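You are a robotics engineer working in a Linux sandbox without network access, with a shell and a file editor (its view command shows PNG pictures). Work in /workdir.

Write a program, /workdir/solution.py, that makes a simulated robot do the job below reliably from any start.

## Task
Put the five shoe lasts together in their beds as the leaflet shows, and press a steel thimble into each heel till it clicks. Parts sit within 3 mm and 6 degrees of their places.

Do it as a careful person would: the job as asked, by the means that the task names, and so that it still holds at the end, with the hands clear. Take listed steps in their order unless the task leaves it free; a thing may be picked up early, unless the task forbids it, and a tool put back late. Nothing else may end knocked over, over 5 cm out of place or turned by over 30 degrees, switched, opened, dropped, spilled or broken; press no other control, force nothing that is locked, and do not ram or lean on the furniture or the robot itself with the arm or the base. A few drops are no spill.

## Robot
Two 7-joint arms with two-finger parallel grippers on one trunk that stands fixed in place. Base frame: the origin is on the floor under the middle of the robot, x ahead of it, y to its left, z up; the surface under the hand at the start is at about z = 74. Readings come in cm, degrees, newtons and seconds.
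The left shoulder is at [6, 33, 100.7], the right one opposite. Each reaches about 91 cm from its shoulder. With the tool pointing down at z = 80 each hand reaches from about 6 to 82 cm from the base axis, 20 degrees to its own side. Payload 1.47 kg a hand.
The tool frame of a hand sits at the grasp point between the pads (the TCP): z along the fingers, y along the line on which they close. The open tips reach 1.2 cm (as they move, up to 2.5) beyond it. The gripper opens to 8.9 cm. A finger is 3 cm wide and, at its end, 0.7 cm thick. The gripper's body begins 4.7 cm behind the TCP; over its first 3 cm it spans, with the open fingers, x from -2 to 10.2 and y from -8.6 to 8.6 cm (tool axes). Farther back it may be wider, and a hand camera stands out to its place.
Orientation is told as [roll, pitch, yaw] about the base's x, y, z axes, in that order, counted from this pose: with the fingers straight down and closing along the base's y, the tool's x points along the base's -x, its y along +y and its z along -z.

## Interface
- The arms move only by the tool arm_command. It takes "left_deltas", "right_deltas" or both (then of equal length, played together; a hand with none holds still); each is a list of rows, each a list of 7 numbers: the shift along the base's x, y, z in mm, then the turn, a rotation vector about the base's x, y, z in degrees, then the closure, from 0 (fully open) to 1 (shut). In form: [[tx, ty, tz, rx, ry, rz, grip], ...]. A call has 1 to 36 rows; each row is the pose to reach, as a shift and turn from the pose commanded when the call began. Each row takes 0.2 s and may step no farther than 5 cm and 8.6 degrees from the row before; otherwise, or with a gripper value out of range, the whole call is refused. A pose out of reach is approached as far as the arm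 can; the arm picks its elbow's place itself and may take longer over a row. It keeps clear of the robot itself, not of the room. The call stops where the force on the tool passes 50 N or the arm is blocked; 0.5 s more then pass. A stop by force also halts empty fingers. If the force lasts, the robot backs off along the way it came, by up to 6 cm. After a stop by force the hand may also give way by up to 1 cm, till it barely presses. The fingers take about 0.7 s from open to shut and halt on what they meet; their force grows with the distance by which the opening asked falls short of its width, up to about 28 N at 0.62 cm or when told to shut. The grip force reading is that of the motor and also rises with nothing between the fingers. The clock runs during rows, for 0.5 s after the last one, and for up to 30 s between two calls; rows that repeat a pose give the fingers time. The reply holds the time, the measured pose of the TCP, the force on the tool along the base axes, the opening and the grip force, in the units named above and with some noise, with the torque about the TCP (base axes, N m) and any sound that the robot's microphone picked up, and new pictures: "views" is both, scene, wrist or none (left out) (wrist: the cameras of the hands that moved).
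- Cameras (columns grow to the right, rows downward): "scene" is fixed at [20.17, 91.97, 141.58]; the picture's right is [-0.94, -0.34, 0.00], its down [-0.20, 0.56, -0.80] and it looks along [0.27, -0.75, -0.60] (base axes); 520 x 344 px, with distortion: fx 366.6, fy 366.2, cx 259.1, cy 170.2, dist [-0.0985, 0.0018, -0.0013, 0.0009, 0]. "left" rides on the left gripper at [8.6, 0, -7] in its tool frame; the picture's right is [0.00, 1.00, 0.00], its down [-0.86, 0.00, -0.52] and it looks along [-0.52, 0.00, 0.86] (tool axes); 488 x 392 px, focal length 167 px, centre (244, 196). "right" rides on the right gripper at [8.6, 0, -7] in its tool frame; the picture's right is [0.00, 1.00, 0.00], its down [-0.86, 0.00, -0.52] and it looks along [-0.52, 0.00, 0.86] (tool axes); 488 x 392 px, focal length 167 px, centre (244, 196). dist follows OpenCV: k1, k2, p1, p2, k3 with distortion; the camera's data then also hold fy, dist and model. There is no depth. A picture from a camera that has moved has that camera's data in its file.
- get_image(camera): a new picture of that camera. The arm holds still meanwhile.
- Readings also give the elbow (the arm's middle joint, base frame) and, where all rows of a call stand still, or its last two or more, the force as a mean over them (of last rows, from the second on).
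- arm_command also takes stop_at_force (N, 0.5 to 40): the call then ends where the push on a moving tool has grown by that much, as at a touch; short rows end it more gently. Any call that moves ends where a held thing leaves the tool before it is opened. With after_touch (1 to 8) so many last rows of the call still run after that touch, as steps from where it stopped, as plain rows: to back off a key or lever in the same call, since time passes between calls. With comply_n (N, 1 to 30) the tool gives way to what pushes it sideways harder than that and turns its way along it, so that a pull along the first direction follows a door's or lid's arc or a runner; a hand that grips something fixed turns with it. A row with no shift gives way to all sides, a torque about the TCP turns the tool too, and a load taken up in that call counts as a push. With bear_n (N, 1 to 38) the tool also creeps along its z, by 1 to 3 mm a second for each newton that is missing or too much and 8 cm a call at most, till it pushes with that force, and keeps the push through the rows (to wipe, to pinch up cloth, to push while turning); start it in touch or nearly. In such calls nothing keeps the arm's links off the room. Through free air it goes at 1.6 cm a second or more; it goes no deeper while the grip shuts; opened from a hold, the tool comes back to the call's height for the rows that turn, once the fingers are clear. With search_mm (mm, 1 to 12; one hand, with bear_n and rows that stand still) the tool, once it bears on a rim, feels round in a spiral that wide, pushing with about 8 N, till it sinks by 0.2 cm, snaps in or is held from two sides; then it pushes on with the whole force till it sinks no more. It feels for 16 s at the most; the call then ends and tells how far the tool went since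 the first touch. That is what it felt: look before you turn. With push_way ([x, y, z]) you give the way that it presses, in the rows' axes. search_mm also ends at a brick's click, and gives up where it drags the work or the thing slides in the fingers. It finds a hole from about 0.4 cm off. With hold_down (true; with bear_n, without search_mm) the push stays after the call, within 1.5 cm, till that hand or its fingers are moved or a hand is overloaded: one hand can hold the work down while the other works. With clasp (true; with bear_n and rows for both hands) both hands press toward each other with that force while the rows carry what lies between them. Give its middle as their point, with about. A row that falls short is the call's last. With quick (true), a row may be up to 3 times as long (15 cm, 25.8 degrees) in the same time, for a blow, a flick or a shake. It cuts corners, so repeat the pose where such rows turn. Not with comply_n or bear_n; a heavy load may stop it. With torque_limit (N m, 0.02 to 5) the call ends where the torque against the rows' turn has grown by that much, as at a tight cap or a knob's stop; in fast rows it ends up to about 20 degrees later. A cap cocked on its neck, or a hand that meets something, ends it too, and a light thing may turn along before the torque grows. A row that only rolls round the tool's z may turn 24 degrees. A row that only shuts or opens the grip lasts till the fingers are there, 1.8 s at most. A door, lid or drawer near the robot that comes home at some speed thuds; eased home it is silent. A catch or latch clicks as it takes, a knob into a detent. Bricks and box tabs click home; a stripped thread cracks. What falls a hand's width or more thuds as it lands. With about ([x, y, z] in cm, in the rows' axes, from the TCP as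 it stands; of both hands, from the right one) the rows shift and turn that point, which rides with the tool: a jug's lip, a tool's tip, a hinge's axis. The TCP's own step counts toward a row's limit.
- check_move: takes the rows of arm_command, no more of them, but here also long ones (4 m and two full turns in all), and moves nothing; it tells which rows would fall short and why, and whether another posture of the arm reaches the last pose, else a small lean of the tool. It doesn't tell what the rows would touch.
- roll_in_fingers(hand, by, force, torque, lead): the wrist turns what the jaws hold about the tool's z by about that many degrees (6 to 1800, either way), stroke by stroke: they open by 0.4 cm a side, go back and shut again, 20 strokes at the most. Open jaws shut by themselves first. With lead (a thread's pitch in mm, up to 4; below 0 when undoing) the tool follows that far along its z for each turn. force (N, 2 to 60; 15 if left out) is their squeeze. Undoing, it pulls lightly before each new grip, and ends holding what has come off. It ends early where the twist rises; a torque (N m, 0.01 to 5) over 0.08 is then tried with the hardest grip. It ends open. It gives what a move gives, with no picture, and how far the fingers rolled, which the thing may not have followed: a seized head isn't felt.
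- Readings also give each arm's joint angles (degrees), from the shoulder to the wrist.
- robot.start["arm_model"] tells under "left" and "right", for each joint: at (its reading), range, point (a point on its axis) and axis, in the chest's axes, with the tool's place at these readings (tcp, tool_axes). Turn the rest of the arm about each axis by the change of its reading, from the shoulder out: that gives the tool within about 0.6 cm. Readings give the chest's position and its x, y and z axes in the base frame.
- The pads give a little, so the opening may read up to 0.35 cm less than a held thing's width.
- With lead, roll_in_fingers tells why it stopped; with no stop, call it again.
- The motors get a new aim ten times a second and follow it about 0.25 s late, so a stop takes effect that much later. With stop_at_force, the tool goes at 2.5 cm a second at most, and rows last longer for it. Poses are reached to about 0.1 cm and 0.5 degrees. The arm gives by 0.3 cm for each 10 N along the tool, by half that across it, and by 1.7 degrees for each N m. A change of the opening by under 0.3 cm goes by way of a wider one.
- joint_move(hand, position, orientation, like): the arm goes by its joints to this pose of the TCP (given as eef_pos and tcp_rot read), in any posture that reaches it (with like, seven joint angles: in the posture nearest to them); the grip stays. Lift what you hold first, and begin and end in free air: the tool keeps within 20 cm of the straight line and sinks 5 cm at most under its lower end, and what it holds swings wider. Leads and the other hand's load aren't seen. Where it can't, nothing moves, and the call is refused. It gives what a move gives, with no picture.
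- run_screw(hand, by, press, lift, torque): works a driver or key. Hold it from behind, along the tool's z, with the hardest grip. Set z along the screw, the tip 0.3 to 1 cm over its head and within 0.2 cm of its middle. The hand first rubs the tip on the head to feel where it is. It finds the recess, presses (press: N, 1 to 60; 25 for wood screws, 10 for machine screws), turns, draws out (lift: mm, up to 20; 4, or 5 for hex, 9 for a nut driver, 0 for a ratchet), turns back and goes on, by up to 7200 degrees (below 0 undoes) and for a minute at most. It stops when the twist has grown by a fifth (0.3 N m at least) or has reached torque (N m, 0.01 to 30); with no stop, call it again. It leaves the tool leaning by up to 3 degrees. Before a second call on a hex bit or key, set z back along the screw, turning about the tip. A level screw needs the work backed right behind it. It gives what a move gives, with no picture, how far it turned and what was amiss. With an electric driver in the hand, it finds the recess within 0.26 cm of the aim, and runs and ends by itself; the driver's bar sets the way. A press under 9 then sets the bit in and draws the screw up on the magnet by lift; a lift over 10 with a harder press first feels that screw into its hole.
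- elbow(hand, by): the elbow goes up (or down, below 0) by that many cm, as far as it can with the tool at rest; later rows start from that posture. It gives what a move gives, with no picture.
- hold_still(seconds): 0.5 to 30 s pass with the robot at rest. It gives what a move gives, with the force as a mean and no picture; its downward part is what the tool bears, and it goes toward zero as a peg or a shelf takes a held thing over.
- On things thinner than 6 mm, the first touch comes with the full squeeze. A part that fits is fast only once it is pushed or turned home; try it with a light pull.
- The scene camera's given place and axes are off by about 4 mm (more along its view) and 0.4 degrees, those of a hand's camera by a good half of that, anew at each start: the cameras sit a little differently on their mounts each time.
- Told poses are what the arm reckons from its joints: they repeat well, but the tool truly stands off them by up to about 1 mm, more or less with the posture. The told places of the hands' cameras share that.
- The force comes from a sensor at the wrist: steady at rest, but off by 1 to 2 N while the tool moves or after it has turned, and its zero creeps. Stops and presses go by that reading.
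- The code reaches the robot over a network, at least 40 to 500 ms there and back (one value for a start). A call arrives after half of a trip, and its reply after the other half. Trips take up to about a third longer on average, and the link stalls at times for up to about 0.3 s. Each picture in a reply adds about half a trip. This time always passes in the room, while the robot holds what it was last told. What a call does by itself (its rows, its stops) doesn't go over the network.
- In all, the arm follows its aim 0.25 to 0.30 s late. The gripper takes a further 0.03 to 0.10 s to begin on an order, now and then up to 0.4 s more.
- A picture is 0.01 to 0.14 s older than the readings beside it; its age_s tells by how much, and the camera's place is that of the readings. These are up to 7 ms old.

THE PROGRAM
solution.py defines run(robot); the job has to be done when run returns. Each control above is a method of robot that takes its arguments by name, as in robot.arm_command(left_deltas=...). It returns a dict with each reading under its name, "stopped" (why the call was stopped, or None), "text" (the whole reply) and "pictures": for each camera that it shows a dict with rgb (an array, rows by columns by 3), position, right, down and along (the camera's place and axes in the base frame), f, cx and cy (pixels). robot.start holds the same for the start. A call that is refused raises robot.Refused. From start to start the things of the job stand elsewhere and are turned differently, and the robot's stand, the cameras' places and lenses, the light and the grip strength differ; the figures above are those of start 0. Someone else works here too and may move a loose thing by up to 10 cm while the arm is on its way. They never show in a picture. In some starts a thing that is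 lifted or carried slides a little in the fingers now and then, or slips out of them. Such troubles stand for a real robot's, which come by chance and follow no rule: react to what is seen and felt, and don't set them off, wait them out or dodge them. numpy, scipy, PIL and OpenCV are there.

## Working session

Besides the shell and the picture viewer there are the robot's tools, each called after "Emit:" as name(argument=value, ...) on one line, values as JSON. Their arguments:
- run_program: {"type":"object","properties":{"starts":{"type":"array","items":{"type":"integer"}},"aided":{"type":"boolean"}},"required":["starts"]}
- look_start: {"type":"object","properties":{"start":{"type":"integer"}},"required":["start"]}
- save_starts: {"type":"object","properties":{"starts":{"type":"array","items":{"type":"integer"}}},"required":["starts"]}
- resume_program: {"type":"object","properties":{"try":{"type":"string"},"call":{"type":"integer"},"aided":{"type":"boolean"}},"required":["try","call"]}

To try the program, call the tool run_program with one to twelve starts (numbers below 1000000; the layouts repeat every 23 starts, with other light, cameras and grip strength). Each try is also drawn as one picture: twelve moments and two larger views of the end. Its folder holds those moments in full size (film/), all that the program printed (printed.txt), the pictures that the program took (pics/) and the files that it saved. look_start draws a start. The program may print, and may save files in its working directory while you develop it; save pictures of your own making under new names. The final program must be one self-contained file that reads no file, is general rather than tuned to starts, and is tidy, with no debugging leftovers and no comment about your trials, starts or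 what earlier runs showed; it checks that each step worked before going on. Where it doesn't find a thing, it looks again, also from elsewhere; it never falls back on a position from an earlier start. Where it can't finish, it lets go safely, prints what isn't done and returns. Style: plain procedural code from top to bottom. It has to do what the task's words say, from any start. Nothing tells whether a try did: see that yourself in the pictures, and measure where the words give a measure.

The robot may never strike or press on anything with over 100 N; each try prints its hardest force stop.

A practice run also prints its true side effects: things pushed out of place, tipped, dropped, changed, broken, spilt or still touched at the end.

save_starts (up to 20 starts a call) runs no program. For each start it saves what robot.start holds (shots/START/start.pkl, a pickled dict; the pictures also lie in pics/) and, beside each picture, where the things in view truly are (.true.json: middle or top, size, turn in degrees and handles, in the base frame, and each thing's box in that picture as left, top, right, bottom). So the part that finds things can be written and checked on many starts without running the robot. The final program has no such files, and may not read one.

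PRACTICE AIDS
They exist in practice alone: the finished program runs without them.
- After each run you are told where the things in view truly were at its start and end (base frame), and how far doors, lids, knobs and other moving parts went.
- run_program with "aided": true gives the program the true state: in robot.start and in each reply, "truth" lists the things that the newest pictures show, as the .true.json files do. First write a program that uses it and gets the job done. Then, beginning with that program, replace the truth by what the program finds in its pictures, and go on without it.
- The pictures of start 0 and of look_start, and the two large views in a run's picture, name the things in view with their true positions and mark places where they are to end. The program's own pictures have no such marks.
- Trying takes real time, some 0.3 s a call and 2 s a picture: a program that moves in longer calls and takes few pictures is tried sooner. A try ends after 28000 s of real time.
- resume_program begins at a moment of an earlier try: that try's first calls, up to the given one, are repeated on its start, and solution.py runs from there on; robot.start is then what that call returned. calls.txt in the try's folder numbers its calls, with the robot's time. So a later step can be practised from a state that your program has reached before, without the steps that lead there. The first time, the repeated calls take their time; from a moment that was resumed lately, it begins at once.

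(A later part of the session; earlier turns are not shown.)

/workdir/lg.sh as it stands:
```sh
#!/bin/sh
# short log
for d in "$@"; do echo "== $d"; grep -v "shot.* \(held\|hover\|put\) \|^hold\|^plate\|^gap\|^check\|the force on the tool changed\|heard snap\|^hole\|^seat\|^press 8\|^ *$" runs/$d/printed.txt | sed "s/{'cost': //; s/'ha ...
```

View /workdir/runs/023_start11/film/11_817s.png

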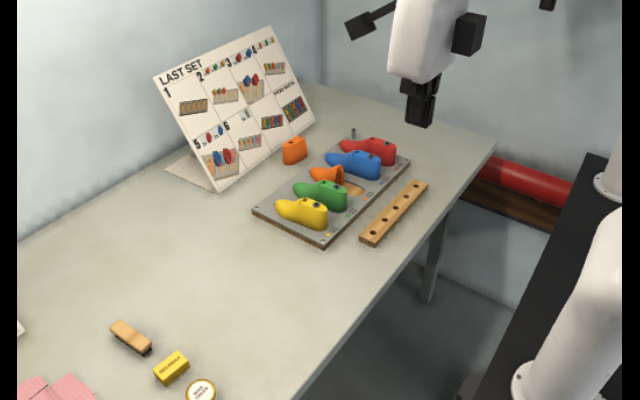

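```bash
cd /workdir && grep -m1 -A6 "plan orange heel" runs/023_start11/printed.txt | cut -c1-160; grep -m1 -A10 "plan green heel" runs/023_start20/printed.txt | cut -c1-160;  ./lg.sh 023_start21 | grep -v "^lead \[0. 0. 0.\]" | cut -c1-135 | head -150
```

```text
plan orange heel {'cost': 46.84, 'hand': 'left', 'opening': 8.9, 'width': 6.45, 'square': 'True', 'direct': 'False'} [ 0.49 -0.07 -0.87] [ 0.86 -0.13  0.5 ]
check orange heel -0.17 [0.01 0.04 0.  ]
   [184] shot 68 found orange heel est-true [ 0.1  -0.01  0.01] yaw -98.3/-98 tilt 0.0/0 [79.7, 4.3, 76.8]
plan orange heel {'cost': 46.84, 'hand': 'left', 'opening': 8.9, 'width': 6.45, 'square': 'True', 'direct': 'False'} [ 0.49 -0.07 -0.87] [ 0.86 -0.12  0.5 ]
check orange heel -0.09 [-0.02  0.04  0.  ]
   [194] shot 72 found orange heel est-true [ 0.09 -0.01 -0.  ] yaw -98.1/-98 tilt 0.0/0 [79.7, 4.3, 76.8]
plan orange heel {'cost': 46.84, 'hand': 'left', 'opening': 8.9, 'width': 6.45, 'square': 'True', 'direct': 'False'} [ 0.49 -0.07 -0.87] [ 0.86 -0.12  0.5 ]
plan green heel {'cost': 46.38, 'hand': 'right', 'opening': 8.9, 'width': 6.18, 'square': 'True', 'direct': 'False'} [ 0.46  0.2  -0.87] [0.79 0.34 0.5 ]
check green heel 0.96 [0.07 0.01 0.  ]
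   [198] shot 73 hover green heel est-true [ 0.12 -0.    0.01] yaw -66.8/-66 tilt 0.0/0 [79.9, -3.2, 76.8]
gap 6.24 6.24
hold 0.88 [ 0.03  0.02 -0.01] [-0.03  0.35 -0.03] 6.24
   [203] shot 75 held green heel est-true [ 0.17 -0.03  0.06] yaw -66.8/-67 tilt 0.3/0 [79.8, -3.2, 79.2]
staging inf None
  [204] stop: [[79.62, -3.44, 78.32]] in row 29 (right hand): the force on the tool changed by as much as was asked; the
   [213] shot 78 found green heel est-true [ 0.09 -0.04  0.01] yaw -66.9/-67 tilt 0.4/0 [79.9, -3.2, 76.8]
plan green heel {'cost': 46.38, 'hand': 'right', 'opening': 8.9, 'width': 6.18, 'square': 'True', 'direct': 'False'} [ 0.46  0.2  -0.87] [0.8  0.34 0.5 ]
check green heel 0.95 [ 0.03  0.03 -0.  ]
== 023_start21
thimble 0.75 0.66 [0.66 0.54] [68.45 35.   75.5 ] [0. 0. 1.]
thimble 0.64 0.61 [0.61 0.47] [57.64 -3.16 75.5 ] [0. 0. 1.]
thimble 0.68 0.66 [0.66 0.51] [53.49 26.61 75.5 ] [0. 0. 1.]
thimble 0.62 0.63 [0.63 0.51] [57.31 31.45 75.5 ] [0. 0. 1.]
thimble 0.15 0.31 [0.31 0.31] [59.6  15.   76.42] [ 0.04 -1.    0.08]
thimble 0.14 0.31 [0.31 0.28] [59.1  -6.2  76.42] [0.12 0.99 0.08]
thimble 0.21 0.32 [0.32 0.28] [58.55 15.2  77.2 ] [0. 0. 1.]
thimble 0.18 0.3 [0.3  0.28] [63.47 -9.3  76.42] [-0.98  0.2   0.08]
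thimble 0.19 0.35 [0.34 0.35] [60.93 -6.5  76.42] [-0.11 -0.99  0.08]
thimble 0.14 0.27 [0.27 0.25] [61.77 17.12 76.42] [0.81 0.58 0.08]
thimble 0.14 0.27 [0.26 0.27] [75.93 -2.15 76.42] [-0.88 -0.46  0.08]
thimble 0.15 0.29 [0.29 0.29] [61.55  9.15 76.42] [0.55 0.83 0.08]
thimble 0.16 0.34 [0.33 0.34] [60.29  7.76 76.42] [ 0.25 -0.96  0.08]
thimble 0.12 0.25 [0.25 0.25] [76.38 -1.9  76.42] [0.86 0.51 0.08]
thimble 0.14 0.31 [0.31 0.22] [60.51 15.2  76.42] [0.32 0.94 0.08]
thimble 0.13 0.29 [0.28 0.29] [59.53 15.46 76.42] [-0.18 -0.98  0.08]
thimble 0.21 0.37 [0.37 0.36] [72.86 25.18 76.42] [-0.91  0.41  0.08]
thimble 0.2 0.41 [0.41 0.37] [60.21  8.52 76.42] [-0.33  0.94  0.08]
thimble 0.14 0.3 [0.3  0.25] [60.65 15.12 76.42] [-0.27  0.96  0.08]
thimble 0.18 0.32 [0.31 0.32] [66.94 17.83 76.42] [-0.98 -0.17  0.08]
thimble 0.15 0.29 [0.29 0.29] [73.79 17.4  76.42] [ 0.85 -0.52  0.08]
thimble 0.18 0.34 [0.34 0.33] [72.36 17.94 76.42] [-0.98  0.17  0.08]
thimble 0.16 0.34 [0.34 0.34] [ 70.25 -12.13  74.72] [-1.    0.05  0.08]
thimble 0.15 0.33 [0.33 0.29] [75.86 -2.32 76.42] [0.91 0.42 0.08]
thimble 0.13 0.28 [0.28 0.28] [64.17 17.6  76.42] [-0.98 -0.18  0.08]
thimble 0.15 0.31 [0.28 0.31] [62.38 17.05 76.42] [-0.89 -0.45  0.08]
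thimble 0.13 0.27 [0.27 0.24] [77.19  1.28 76.42] [-0.66  0.75  0.08]
thimble 0.18 0.35 [0.28 0.35] [60.87 15.67 76.42] [ 0.02 -1.    0.08]
thimble 0.13 0.22 [0.22 0.19] [74.   17.5  76.42] [-0.89  0.44  0.08]
thimble 0.13 0.22 [0.17 0.22] [66.97 17.85 76.42] [-0.97 -0.22  0.08]
thimble 0.19 0.34 [0.28 0.34] [60.86 -6.63 76.42] [-0.02 -1.    0.08]
thimble 0.16 0.31 [0.31 0.31] [61.39  0.21 76.42] [-0.36  0.93  0.08]
thimble 0.09 0.2 [0.2  0.18] [62.9  -5.6  76.42] [0.96 0.25 0.08]
thimble 0.22 0.38 [0.32 0.38] [58.74  3.17 76.42] [-0.05 -1.    0.08]
thimble 0.16 0.36 [0.35 0.36] [58.1  -7.89 74.72] [-0.42 -0.9   0.08]
thimble 0.18 0.35 [0.34 0.35] [57.93 21.79 76.42] [-0.05 -1.    0.08]
thimble 0.21 0.39 [0.39 0.38] [61.34 22.61 76.42] [-0.22  0.97  0.08]
thimble 0.36 0.42 [0.42 0.39] [58.81 22.34 76.42] [-0.05  1.    0.08]
plan orange forepart 108.0, 'left', 8.5, 5.3, 'square': 'False', 'direct': 'False'} [ 0.55  0.06 -0.83] [ 0.33 -0.93  0.15]
PICK FAILED None
   [195] shot 80 found orange forepart est-true [ 0.08 -0.04 -0.01] yaw 99.4/99 tilt 0.0/0 [91.0, 48.5, 76.7]
plan orange forepart 145.14, 'left', 8.5, 5.3, 'square': 'False', 'direct': 'False'} [ 0.66 -0.17 -0.73] [-0.25  0.87 -0.42]
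PICK FAILED None
   [211] shot 85 found orange forepart est-true [ 0.07 -0.04 -0.01] yaw 98.1/98 tilt 0.0/0 [92.3, 48.3, 76.7]
NO PLAN orange forepart
   [218] shot 88 found orange forepart est-true [ 0.08 -0.04 -0.01] yaw 98.0/98 tilt 0.0/0 [92.3, 48.3, 76.7]
NO PLAN orange forepart
   [225] shot 91 found orange forepart est-true [ 0.07 -0.04 -0.01] yaw 98.1/98 tilt 0.0/0 [92.3, 48.3, 76.7]
NO PLAN orange forepart
   [232] shot 94 found orange forepart est-true [ 0.08 -0.03 -0.01] yaw 98.0/98 tilt 0.0/0 [92.3, 48.3, 76.7]
NO PLAN orange forepart
   [239] shot 97 found orange forepart est-true [ 0.07 -0.03 -0.02] yaw 98.1/98 tilt 0.0/0 [92.3, 48.3, 76.7]
NO PLAN orange forepart
   [246] shot 100 found orange forepart est-true [ 0.07 -0.02 -0.02] yaw 98.0/98 tilt 0.0/0 [92.3, 48.3, 76.7]
NO PLAN orange forepart
   [253] shot 103 found orange forepart est-true [ 0.07 -0.02 -0.01] yaw 98.0/98 tilt 0.0/0 [92.3, 48.3, 76.7]
NO PLAN orange forepart
   [260] shot 106 found orange forepart est-true [ 0.07 -0.03  0.  ] yaw 98.1/98 tilt 0.0/0 [92.3, 48.3, 76.7]
NO PLAN orange forepart
   [267] shot 109 found orange forepart est-true [ 0.06 -0.05  0.01] yaw 98.0/98 tilt 0.0/0 [92.3, 48.3, 76.7]
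NO PLAN orange forepart
   [274] shot 112 found orange forepart est-true [ 0.07 -0.02  0.  ] yaw 98.0/98 tilt 0.0/0 [92.3, 48.3, 76.7]
NO PLAN orange forepart
   [281] shot 115 found orange forepart est-true [ 0.07 -0.04  0.  ] yaw 98.1/98 tilt 0.0/0 [92.3, 48.3, 76.7]
NO PLAN orange forepart
   [288] shot 118 found orange forepart est-true [ 0.07 -0.02  0.  ] yaw 98.1/98 tilt 0.0/0 [92.3, 48.3, 76.7]
NO PLAN orange forepart
   [295] shot 121 found orange forepart est-true [ 0.07 -0.03  0.  ] yaw 98.0/98 tilt 0.0/0 [92.3, 48.3, 76.7]
plan green forepart 0.0, 'left', 8.36, 5.16,  [ 0.  0. -1.] [ 0.24 -0.97 -0.  ]
plan yellow forepart 58.86, 'left', 8.22, 5.02, 'square': 'False', 'direct': 'False'} [ 0.2  -0.46 -0.87] [ 0.35 -0.79  0.5 ]
staging 9.12 (array([56.19, 48.94, 74.  ]), array([0., 0., 1.]))
   [332] shot 133 staged yellow forepart est-true [ 0.05 -0.04 -0.01] yaw 89.9/90 tilt 0.0/0 [56.1, 52.8, 76.7]
plan yellow forepart 2.92, 'left', 8.22, 5.02,  [-0.  0. -1.] [0. 1. 0.]
plan red forepart 32.63, 'left', 7.94, 4.74,  [-0.14  0.1  -0.98] [-0.81  0.56  0.17]
staging 7.96 (array([62.09, 53.44, 74.  ]), array([0., 0., 1.]))
   [371] shot 145 staged red forepart est-true [ 0.07 -0.05 -0.  ] yaw -89.9/-90 tilt 0.0/0 [62.1, 49.0, 76.7]
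plan red forepart 7.42, 'left', 8.78, 5.58,  [ 0.   -0.34 -0.94] [-0.    0.94 -0.34]
REFUSED joint_move it found no way there; nothing moved
plan blue forepart 7.88, 'left', 8.64, 5.44,  [ 0.12  0.13 -0.98] [0.67 0.72 0.17]
  [404] stop: [[71.57, 10.4, 87.77]] (left hand): the held thing left the tool; the commanded pose is now the measured 
LOST blue forepart [71.55 10.38 87.76]
MOVED thimble
   [411] shot 158 found blue forepart est-true [-0.33  0.5  -0.18] yaw 39.9/42 tilt 12.9/0 [55.7, 37.2, 76.7]
thimble 0.25 0.26 [0.26 0.25] [59.01 -2.56 77.2 ] [0. 0. 1.]
thimble 0.16 0.23 [0.23 0.2 ] [64.44 -9.31 76.42] [1.   0.01 0.08]
thimble 0.15 0.27 [0.27 0.26] [63.43 -9.26 76.42] [-0.98  0.2   0.08]
thimble 0.15 0.28 [0.28 0.27] [60.99 14.83 76.42] [-0.31  0.95  0.08]
thimble 0.13 0.25 [0.12 0.25] [63.98 17.85 76.42] [-1.   -0.06  0.08]
thimble 0.2 0.39 [0.39 0.36] [60.8   8.3  76.42] [0.18 0.98 0.08]
thimble 0.18 0.36 [0.31 0.36] [60.78 -6.41 76.42] [ 0.12 -0.99  0.08]
thimble 0.09 0.19 [0.19 0.19] [62.5  -5.27 76.42] [-0.96 -0.25  0.08]
thimble 0.15 0.33 [0.21 0.33] [61.93 17.04 76.42] [-0.81 -0.58  0.08]
thimble 0.16 0.35 [0.34 0.35] [60.69  0.96 76.42] [ 0.28 -0.96  0.08]
thimble 0.26 0.33 [0.33 0.29] [58.09  8.42 74.72] [-0.08  0.99  0.08]
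thimble 0.26 0.36 [0.34 0.36] [49.69 12.32 74.72] [-0.02 -1.    0.08]
thimble 0.12 0.2 [0.2  0.18] [63.7   5.5  76.42] [ 1.   -0.06  0.08]
thimble 0.19 0.39 [0.39 0.37] [60.12  8.34 76.42] [-0.34  0.94  0.08]
thimble 0.17 0.36 [0.33 0.36] [59.87 22.65 76.42] [ 0.07 -0.99  0.08]
thimble 0.15 0.33 [0.32 0.33] [58.62 14.51 76.42] [ 0.36 -0.93  0.08]
thimble 0.21 0.42 [0.42 0.32] [72.93 -2.4  76.42] [ 1.   -0.01  0.08]
thimble 0.15 0.32 [0.32 0.29] [71.28 11.77 76.42] [ 1.   -0.06  0.08]
thimble 0.15 0.3 [0.3  0.26] [70.12 11.73 76.42] [0.99 0.14 0.08]
thimble 0.2 0.41 [0.41 0.38] [70.83 -2.25 76.42] [-0.99  0.13  0.08]
thimble 0.19 0.41 [0.41 0.37] [60.21  8.52 76.42] [-0.35  0.93  0.08]
thimble 0.14 0.3 [0.3  0.26] [60.55 15.08 76.42] [-0.32  0.95  0.08]
thimble 0.18 0.4 [0.34 0.4 ] [60.37  1.01 76.42] [ 0.39 -0.92  0.08]
thimble 0.18 0.35 [0.34 0.35] [57.97 21.67 76.42] [ 0.01 -1.    0.08]
thimble 0.33 0.46 [0.46 0.44] [58.72  1.29 76.42] [0.08 0.99 0.08]
thimble 0.4 0.51 [0.34 0.51] [50.31 15.57 74.72] [-0.15 -0.99  0.08]
plan blue forepart 38.29, 'left', 7.44, 5.44, 'direct': 'False'} [ 0.01 -0.28 -0.96] [ 0.78  0.6  -0.17]
staging 9.52 (array([52.75, 41.86, 74.  ]), array([0., 0., 1.]))
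   [497] shot 194 staged blue forepart est-true [0.12 0.05 0.01] yaw 0.1/0 tilt 0.0/0 [56.9, 41.8, 76.7]
plan blue forepart 7.88, 'left', 8.64, 5.44,  [ 0.17  0.   -0.98] [0.98 0.   0.17]
plan green heel 10.99, 'right', 7.43, 4.23,  [-0.24  0.25 -0.94] [ 0.66 -0.67 -0.34]
REFUSED joint_move it found no way there; nothing moved
REFUSED joint_move it found no way there; nothing moved
plan yellow heel 4.26, 'left', 7.32, 4.12,  [ 0.17  0.01 -0.98] [0.98 0.05 0.17]
plan red heel 0.2, 'right', 7.78, 4.58,  [-0.  0. -1.] [-0.31 -0.95  0.  ]
ROUTE 0.12 [ 34.98 -32.95 114.68] [ 53.13 -34.5   84.1 ]
plan blue heel 47.75, 'right', 7.67, 4.47, 'direct': 'False'} [ 0.4   0.46 -0.79] [0.52 0.59 0.62]
staging 13.71 (array([ 47.38, -12.45,  74.  ]), array([0., 0., 1.]))
   [600] shot 225 staged blue heel est-true [ 0.09 -0.12  0.01] yaw 150.1/150 tilt 0.0/0 [50.0, -14.1, 76.8]
plan blue heel 4.09, 'right', 7.67, 4.47,  [-0. -0. -1.] [-0.87  0.5   0.  ]
plan thimble 0.0, 'left', 4.8, 1.6,  [ 0.  0. -1.] [-0.71 -0.71  0.  ]
plan thimble 0.0, 'left', 4.8, 1.6,  [ 0.  0. -1.] [-0.26 -0.97  0.  ]
plan thimble 0.0, 'left', 4.8, 1.6,  [ 0.  0. -1.] [-0.26 -0.97  0.  ]
plan thimble 132.39, 'left', 2.6, 1.4, 'square': 'False', 'direct': 'False'} [ 0.38 -0.56 -0.73] [ 0.39  0.82 -0.42]
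ends [0.19 0.21]
thimble 0.31 0.41 [0.41 0.26] [58.91 21.88 76.42] [-0.06  1.    0.08]
thimble 0.31 0.43 [0.41 0.43] [58.9   8.43 76.42] [-0.08 -0.99  0.08]
thimble 0.23 0.35 [0.3  0.35] [58.76 11.17 76.42] [-0.   -1.    0.08]
thimble 0.25 0.44 [0.39 0.44] [58.91  0.93 76.42] [-0.05 -1.    0.08]
thimble 0.19 0.33 [0.26 0.33] [58.4  14.34 76.42] [ 0.47 -0.88  0.08]
thimble 0.17 0.31 [0.3  0.31] [57.6   3.48 76.42] [ 0.14 -0.99  0.08]
thimble 0.19 0.38 [0.38 0.37] [59.55  8.43 76.42] [-0.18  0.98  0.08]
thimble 0.17 0.36 [0.33 0.36] [59.73 15.11 76.42] [ 0.15 -0.99  0.08]
thimble 0.14 0.22 [0.22 0.2 ] [70.61 -2.78 76.42] [-0.99  0.1   0.08]
thimble 0.08 0.17 [0.17 0.13] [44.07 57.28 74.72] [0.16 0.98 0.08]
thimble 0.25 0.35 [0.31 0.35] [49.52  7.9  74.72] [-0.05 -1.    0.08]
thimble 0.18 0.3 [0.19 0.3 ] [60.14 15.04 76.42] [ 0.26 -0.96  0.08]
thimble 0.15 0.33 [0.33 0.32] [60.06  8.31 76.42] [-0.3   0.95  0.08]
thimble 0.43 0.54 [0.33 0.54] [50.32 15.61 74.72] [-0.12 -0.99  0.08]
plan thimble 132.39, 'left', 2.6, 1.4, 'square': 'False', 'direct': 'False'} [ 0.39 -0.55 -0.73] [ 0.37  0.83 -0.42]
ends [0.2  0.18]
thimble 0.3 0.44 [0.42 0.44] [58.92  8.41 76.42] [-0.06 -0.99  0.08]
thimble 0.29 0.46 [0.46 0.33] [57.68 14.46 76.42] [-0.09  0.99  0.08]
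thimble 0.23 0.37 [0.34 0.37] [58.88 10.11 76.42] [ 0.01 -1.    0.08]
thimble 0.24 0.41 [0.41 0.27] [58.91 22.05 76.42] [-0.05  1.    0.08]
thimble 0.24 0.43 [0.41 0.43] [58.92  0.93 76.42] [-0.03 -1.    0.08]
```

```bash
cd /workdir && sed -i 's/\^ \*\$" runs/^ *$\\|^lead \\[0. 0. 0.\\]\\|^thimble 0.[012]\\|^thimble 0.3[0-4 ]\\|REFUSED" runs/' lg.sh; ./lg.sh 023_start5 | cut -c1-135 | sed -n '20,100p'; ./lg.sh 023_start16 | cut -c1-135 | sed -n '16,50p'
```

```text
staging 24.94 (array([ 57.49, -28.57,  74.  ]), array([0., 0., 1.]))
   [224] shot 79 staged green heel est-true [ 0.04 -0.07  0.01] yaw -58.7/-59 tilt 0.0/0 [56.1, -25.9, 76.8]
plan green heel 10.54, 'right', 7.43, 4.23,  [ 0.18 -0.29 -0.94] [-0.49  0.8  -0.34]
plan yellow heel 4.26, 'left', 7.32, 4.12,  [ 0.09 -0.15 -0.98] [ 0.5  -0.85  0.17]
plan red heel 0.0, 'right', 7.78, 4.58,  [-0. -0. -1.] [ 0.82 -0.57 -0.  ]
plan blue heel 4.08, 'right', 7.67, 4.47,  [ 0. -0. -1.] [0.36 0.93 0.  ]
plan thimble 0.0, 'left', 4.8, 1.6,  [ 0.  0. -1.] [-0.71 -0.71  0.  ]
plan thimble 0.0, 'left', 4.8, 1.6,  [ 0.  0. -1.] [ 0.87 -0.5   0.  ]
plan thimble 9.91, 'left', 4.8, 1.6,  [ 0.33 -0.09 -0.94] [ 0.91 -0.24  0.34]
plan thimble 80.18, 'right', 4.6, 1.4, 'square': 'False', 'direct': 'False'} [ 0.71 -0.02 -0.71] [ 0.71 -0.02  0.71]
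ends [0.55 0.56]
staging 41.74 (array([ 52.06, -13.49,  75.1 ]), array([-0.  ,  1.  ,  0.08]))
thimble 0.36 0.49 [0.49 0.46] [ 52.06 -12.08  74.72] [-0.28  0.96  0.08]
plan thimble 0.0, 'left', 4.8, 1.6,  [ 0.  0. -1.] [-0.97 -0.26  0.  ]
plan thimble 33.41, 'left', 4.8, 1.6,  [ 0.2  -0.68 -0.71] [ 0.2  -0.68  0.71]
ends [0.53 0.48]
staging 12.79 (array([56.05, 34.  , 74.  ]), array([0., 0., 1.]))
   [444] shot 139 staged thimble est-true [0.01 0.04 0.  ] yaw 30.0/-135 tilt 0.0/0 [56.2, 33.9, 75.4]
plan thimble 1.39, 'left', 4.8, 1.6,  [-0.12 -0.12 -0.98] [ 0.7   0.7  -0.17]
  [454] stop: [[64.7, -2.31, 88.72]] (left hand): the held thing left the tool; the commanded pose is now the measured 
LOST thimble [64.65 -2.27 88.74]
thimble 0.36 0.46 [0.46 0.43] [ 74.68 -11.56  74.72] [-1.    0.03  0.08]
plan thimble 136.29, 'right', 2.6, 1.4, 'square': 'False', 'direct': 'False'} [ 0.41  0.54 -0.73] [ 0.9  -0.11  0.42]
ends [0.4  0.37]
plan thimble 137.06, 'right', 2.6, 1.4, 'square': 'False', 'direct': 'False'} [ 0.4   0.55 -0.73] [-0.9   0.1  -0.42]
ends [0.33 0.41]
plan thimble 151.82, 'right', 2.6, 1.4, 'square': 'False', 'direct': 'False'} [ 0.48  0.48 -0.73] [ 0.88 -0.22  0.42]
ends [0.49 0.5 ]
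plan thimble 108.07, 'right', 2.8, 1.6, 'square': 'False', 'direct': 'False'} [ 0.38  0.35 -0.86] [ 0.92 -0.22  0.31]
ends [0.52 0.51]
PICK FAILED None
thimble 0.41 0.51 [0.33 0.51] [50.25 15.84 74.72] [-0.12 -0.99  0.08]
plan thimble 132.39, 'left', 2.6, 1.4, 'square': 'False', 'direct': 'False'} [ 0.52  0.44 -0.73] [ 0.15 -0.89 -0.42]
ends [0.28 0.33]
thimble 0.37 0.42 [0.42 0.39] [58.7  22.38 76.42] [-0.06  0.99  0.08]
plan thimble 77.46, 'left', 2.8, 1.6, 'square': 'False', 'direct': 'False'} [ 0.22 -0.33 -0.92] [-0.01 -0.94  0.33]
ends [0.36 0.39]
plan thimble 100.11, 'left', 2.8, 1.6, 'square': 'False', 'direct': 'False'} [ 0.35 -0.5  -0.79] [ 0.2   0.87 -0.46]
ends [0.48 0.52]
plan thimble 79.91, 'left', 4.8, 1.6, 'square': 'False', 'direct': 'False'} [ 0.07 -0.16 -0.98] [ 0.39 -0.9   0.17]
ends [0.4 0.4]
plan thimble 127.45, 'left', 2.8, 1.6, 'square': 'False', 'direct': 'False'} [ 0.28 -0.71 -0.65] [ 0.29  0.71 -0.65]
ends [0.3  0.46]
plan thimble 151.03, 'left', 2.6, 1.4, 'square': 'False', 'direct': 'False'} [ 0.56 -0.65 -0.52] [ 0.2   0.72 -0.67]
ends [0.35 0.38]
PICK FAILED None
   [831] shot 299 found green forepart est-true [ 0.13  0.12 -0.18] yaw -0.1/0 tilt 0.3/0 [71.4, 15.4, 77.9]
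thimble 0.46 0.53 [0.32 0.53] [50.24 15.87 74.72] [-0.11 -0.99  0.08]
plan green heel 6.97, 'left', 6.23, 4.23,  [-0.17 -0.   -0.98] [ 0.98  0.01 -0.17]
   [872] shot 314 found green forepart est-true [ 0.04  0.11 -0.07] yaw -0.0/1 tilt 0.3/0 [71.2, 15.4, 77.9]
   [872] shot 314 found green heel est-true [0.02 0.07 0.01] yaw -0.2/0 tilt 0.4/0 [64.1, 15.5, 78.0]
plan thimble 132.39, 'left', 2.6, 1.4, 'square': 'False', 'direct': 'False'} [ 0.51  0.44 -0.73] [ 0.16 -0.89 -0.42]
ends [0.28 0.34]
Not done: no thimble has clicked into the red heel
{'joint_move': (169, 497), 'arm_command': (419, 971), 'get_image': (332, 370)}
RESULT ['no thimble has clicked into the red heel'] [1, 2, 1, 1, 2, 1, 2, 2, 1, 1, 1, 1, 1, 1, 14]
plan red heel 3.68, 'right', 7.78, 4.58,  [ 0.  0. -1.] [-0.78  0.63  0.  ]
plan blue heel 4.08, 'right', 7.67, 4.47,  [ 0.04  0.17 -0.98] [0.21 0.96 0.17]
plan thimble 47.31, 'right', 4.6, 1.4,  [ 0.77  0.16 -0.62] [0.6  0.13 0.79]
ends [0.6  0.54]
staging 4.38 (array([ 54.11, -23.36,  74.11]), array([0.  , 0.18, 0.98]))
thimble 0.4 0.52 [0.52 0.39] [ 54.09 -22.25  74.72] [-0.03  1.    0.08]
plan thimble 5.9, 'left', 2.8, 1.6,  [ 0.04  0.17 -0.98] [0.25 0.95 0.17]
plan thimble 0.0, 'left', 4.8, 1.6,  [ 0.  0. -1.] [ 0.97 -0.26  0.  ]
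PICK FAILED None
thimble 0.44 0.49 [0.4  0.49] [37.7   1.82 74.72] [ 0.22 -0.97  0.08]
plan thimble 110.62, 'left', 3.4, 1.4, 'square': 'False', 'direct': 'False'} [ 0.26  0.3  -0.92] [-0.11 -0.94 -0.33]
ends [0.55 0.41]
PICK FAILED None
MOVED thimble
thimble 0.49 0.52 [0.4  0.52] [34.97 -1.82 74.72] [ 0.25 -0.97  0.08]
thimble 0.4 0.51 [0.48 0.51] [37.53  1.82 74.72] [ 0.05 -1.    0.08]
plan thimble 49.14, 'right', 2.8, 1.6,  [-0.04  0.71 -0.71] [-0.04  0.71  0.71]
ends [0.65 0.52]
staging 11.46 (array([ 48.11, -27.09,  74.  ]), array([0., 0., 1.]))
   [359] shot 120 staged thimble est-true [ 0.07 -0.1   0.  ] yaw 90.0/-164 tilt 0.0/0 [48.0, -27.1, 75.4]
plan thimble 33.65, 'right', 4.8, 1.6,  [-0.15  0.6  -0.79] [ 0.19 -0.76 -0.62]
ends [0.64 0.45]
staging 15.62 (array([ 58.11, -29.09,  74.  ]), array([0., 0., 1.]))
   [377] shot 125 staged thimble est-true [ 0.09 -0.18  0.  ] yaw -60.0/96 tilt 0.0/0 [58.1, -29.0, 75.4]
plan thimble 48.48, 'left', 2.8, 1.6,  [ 0.01 -0.17 -0.98] [-0.03  0.98 -0.17]
ends [0.61 0.44]
staging 30.88 (array([62.11, 31.18, 74.11]), array([-0.  , -0.18,  0.98]))
thimble 0.83 0.69 [0.69 0.52] [62.07 31.14 75.5 ] [0. 0. 1.]
plan thimble 0.0, 'left', 4.8, 1.6,  [ 0.  0. -1.] [-0.26 -0.97  0.  ]
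plan thimble 0.0, 'right', 4.8, 1.6,  [ 0.  0. -1.] [ 0.71 -0.71  0.  ]
plan thimble 0.0, 'right', 4.8, 1.6,  [ 0.  0. -1.] [0.71 0.71 0.  ]
plan thimble 0.0, 'right', 4.8, 1.6,  [ 0.  0. -1.] [-0.71 -0.71  0.  ]
All five lasts are together, with their thimbles.
{'joint_move': (101, 221), 'arm_command': (251, 562), 'get_image': (161, 147)}
RESULT [] [1, 1, 1, 1, 1, 1, 1, 1, 1, 1, 1, 2, 4, 1, 3]
```

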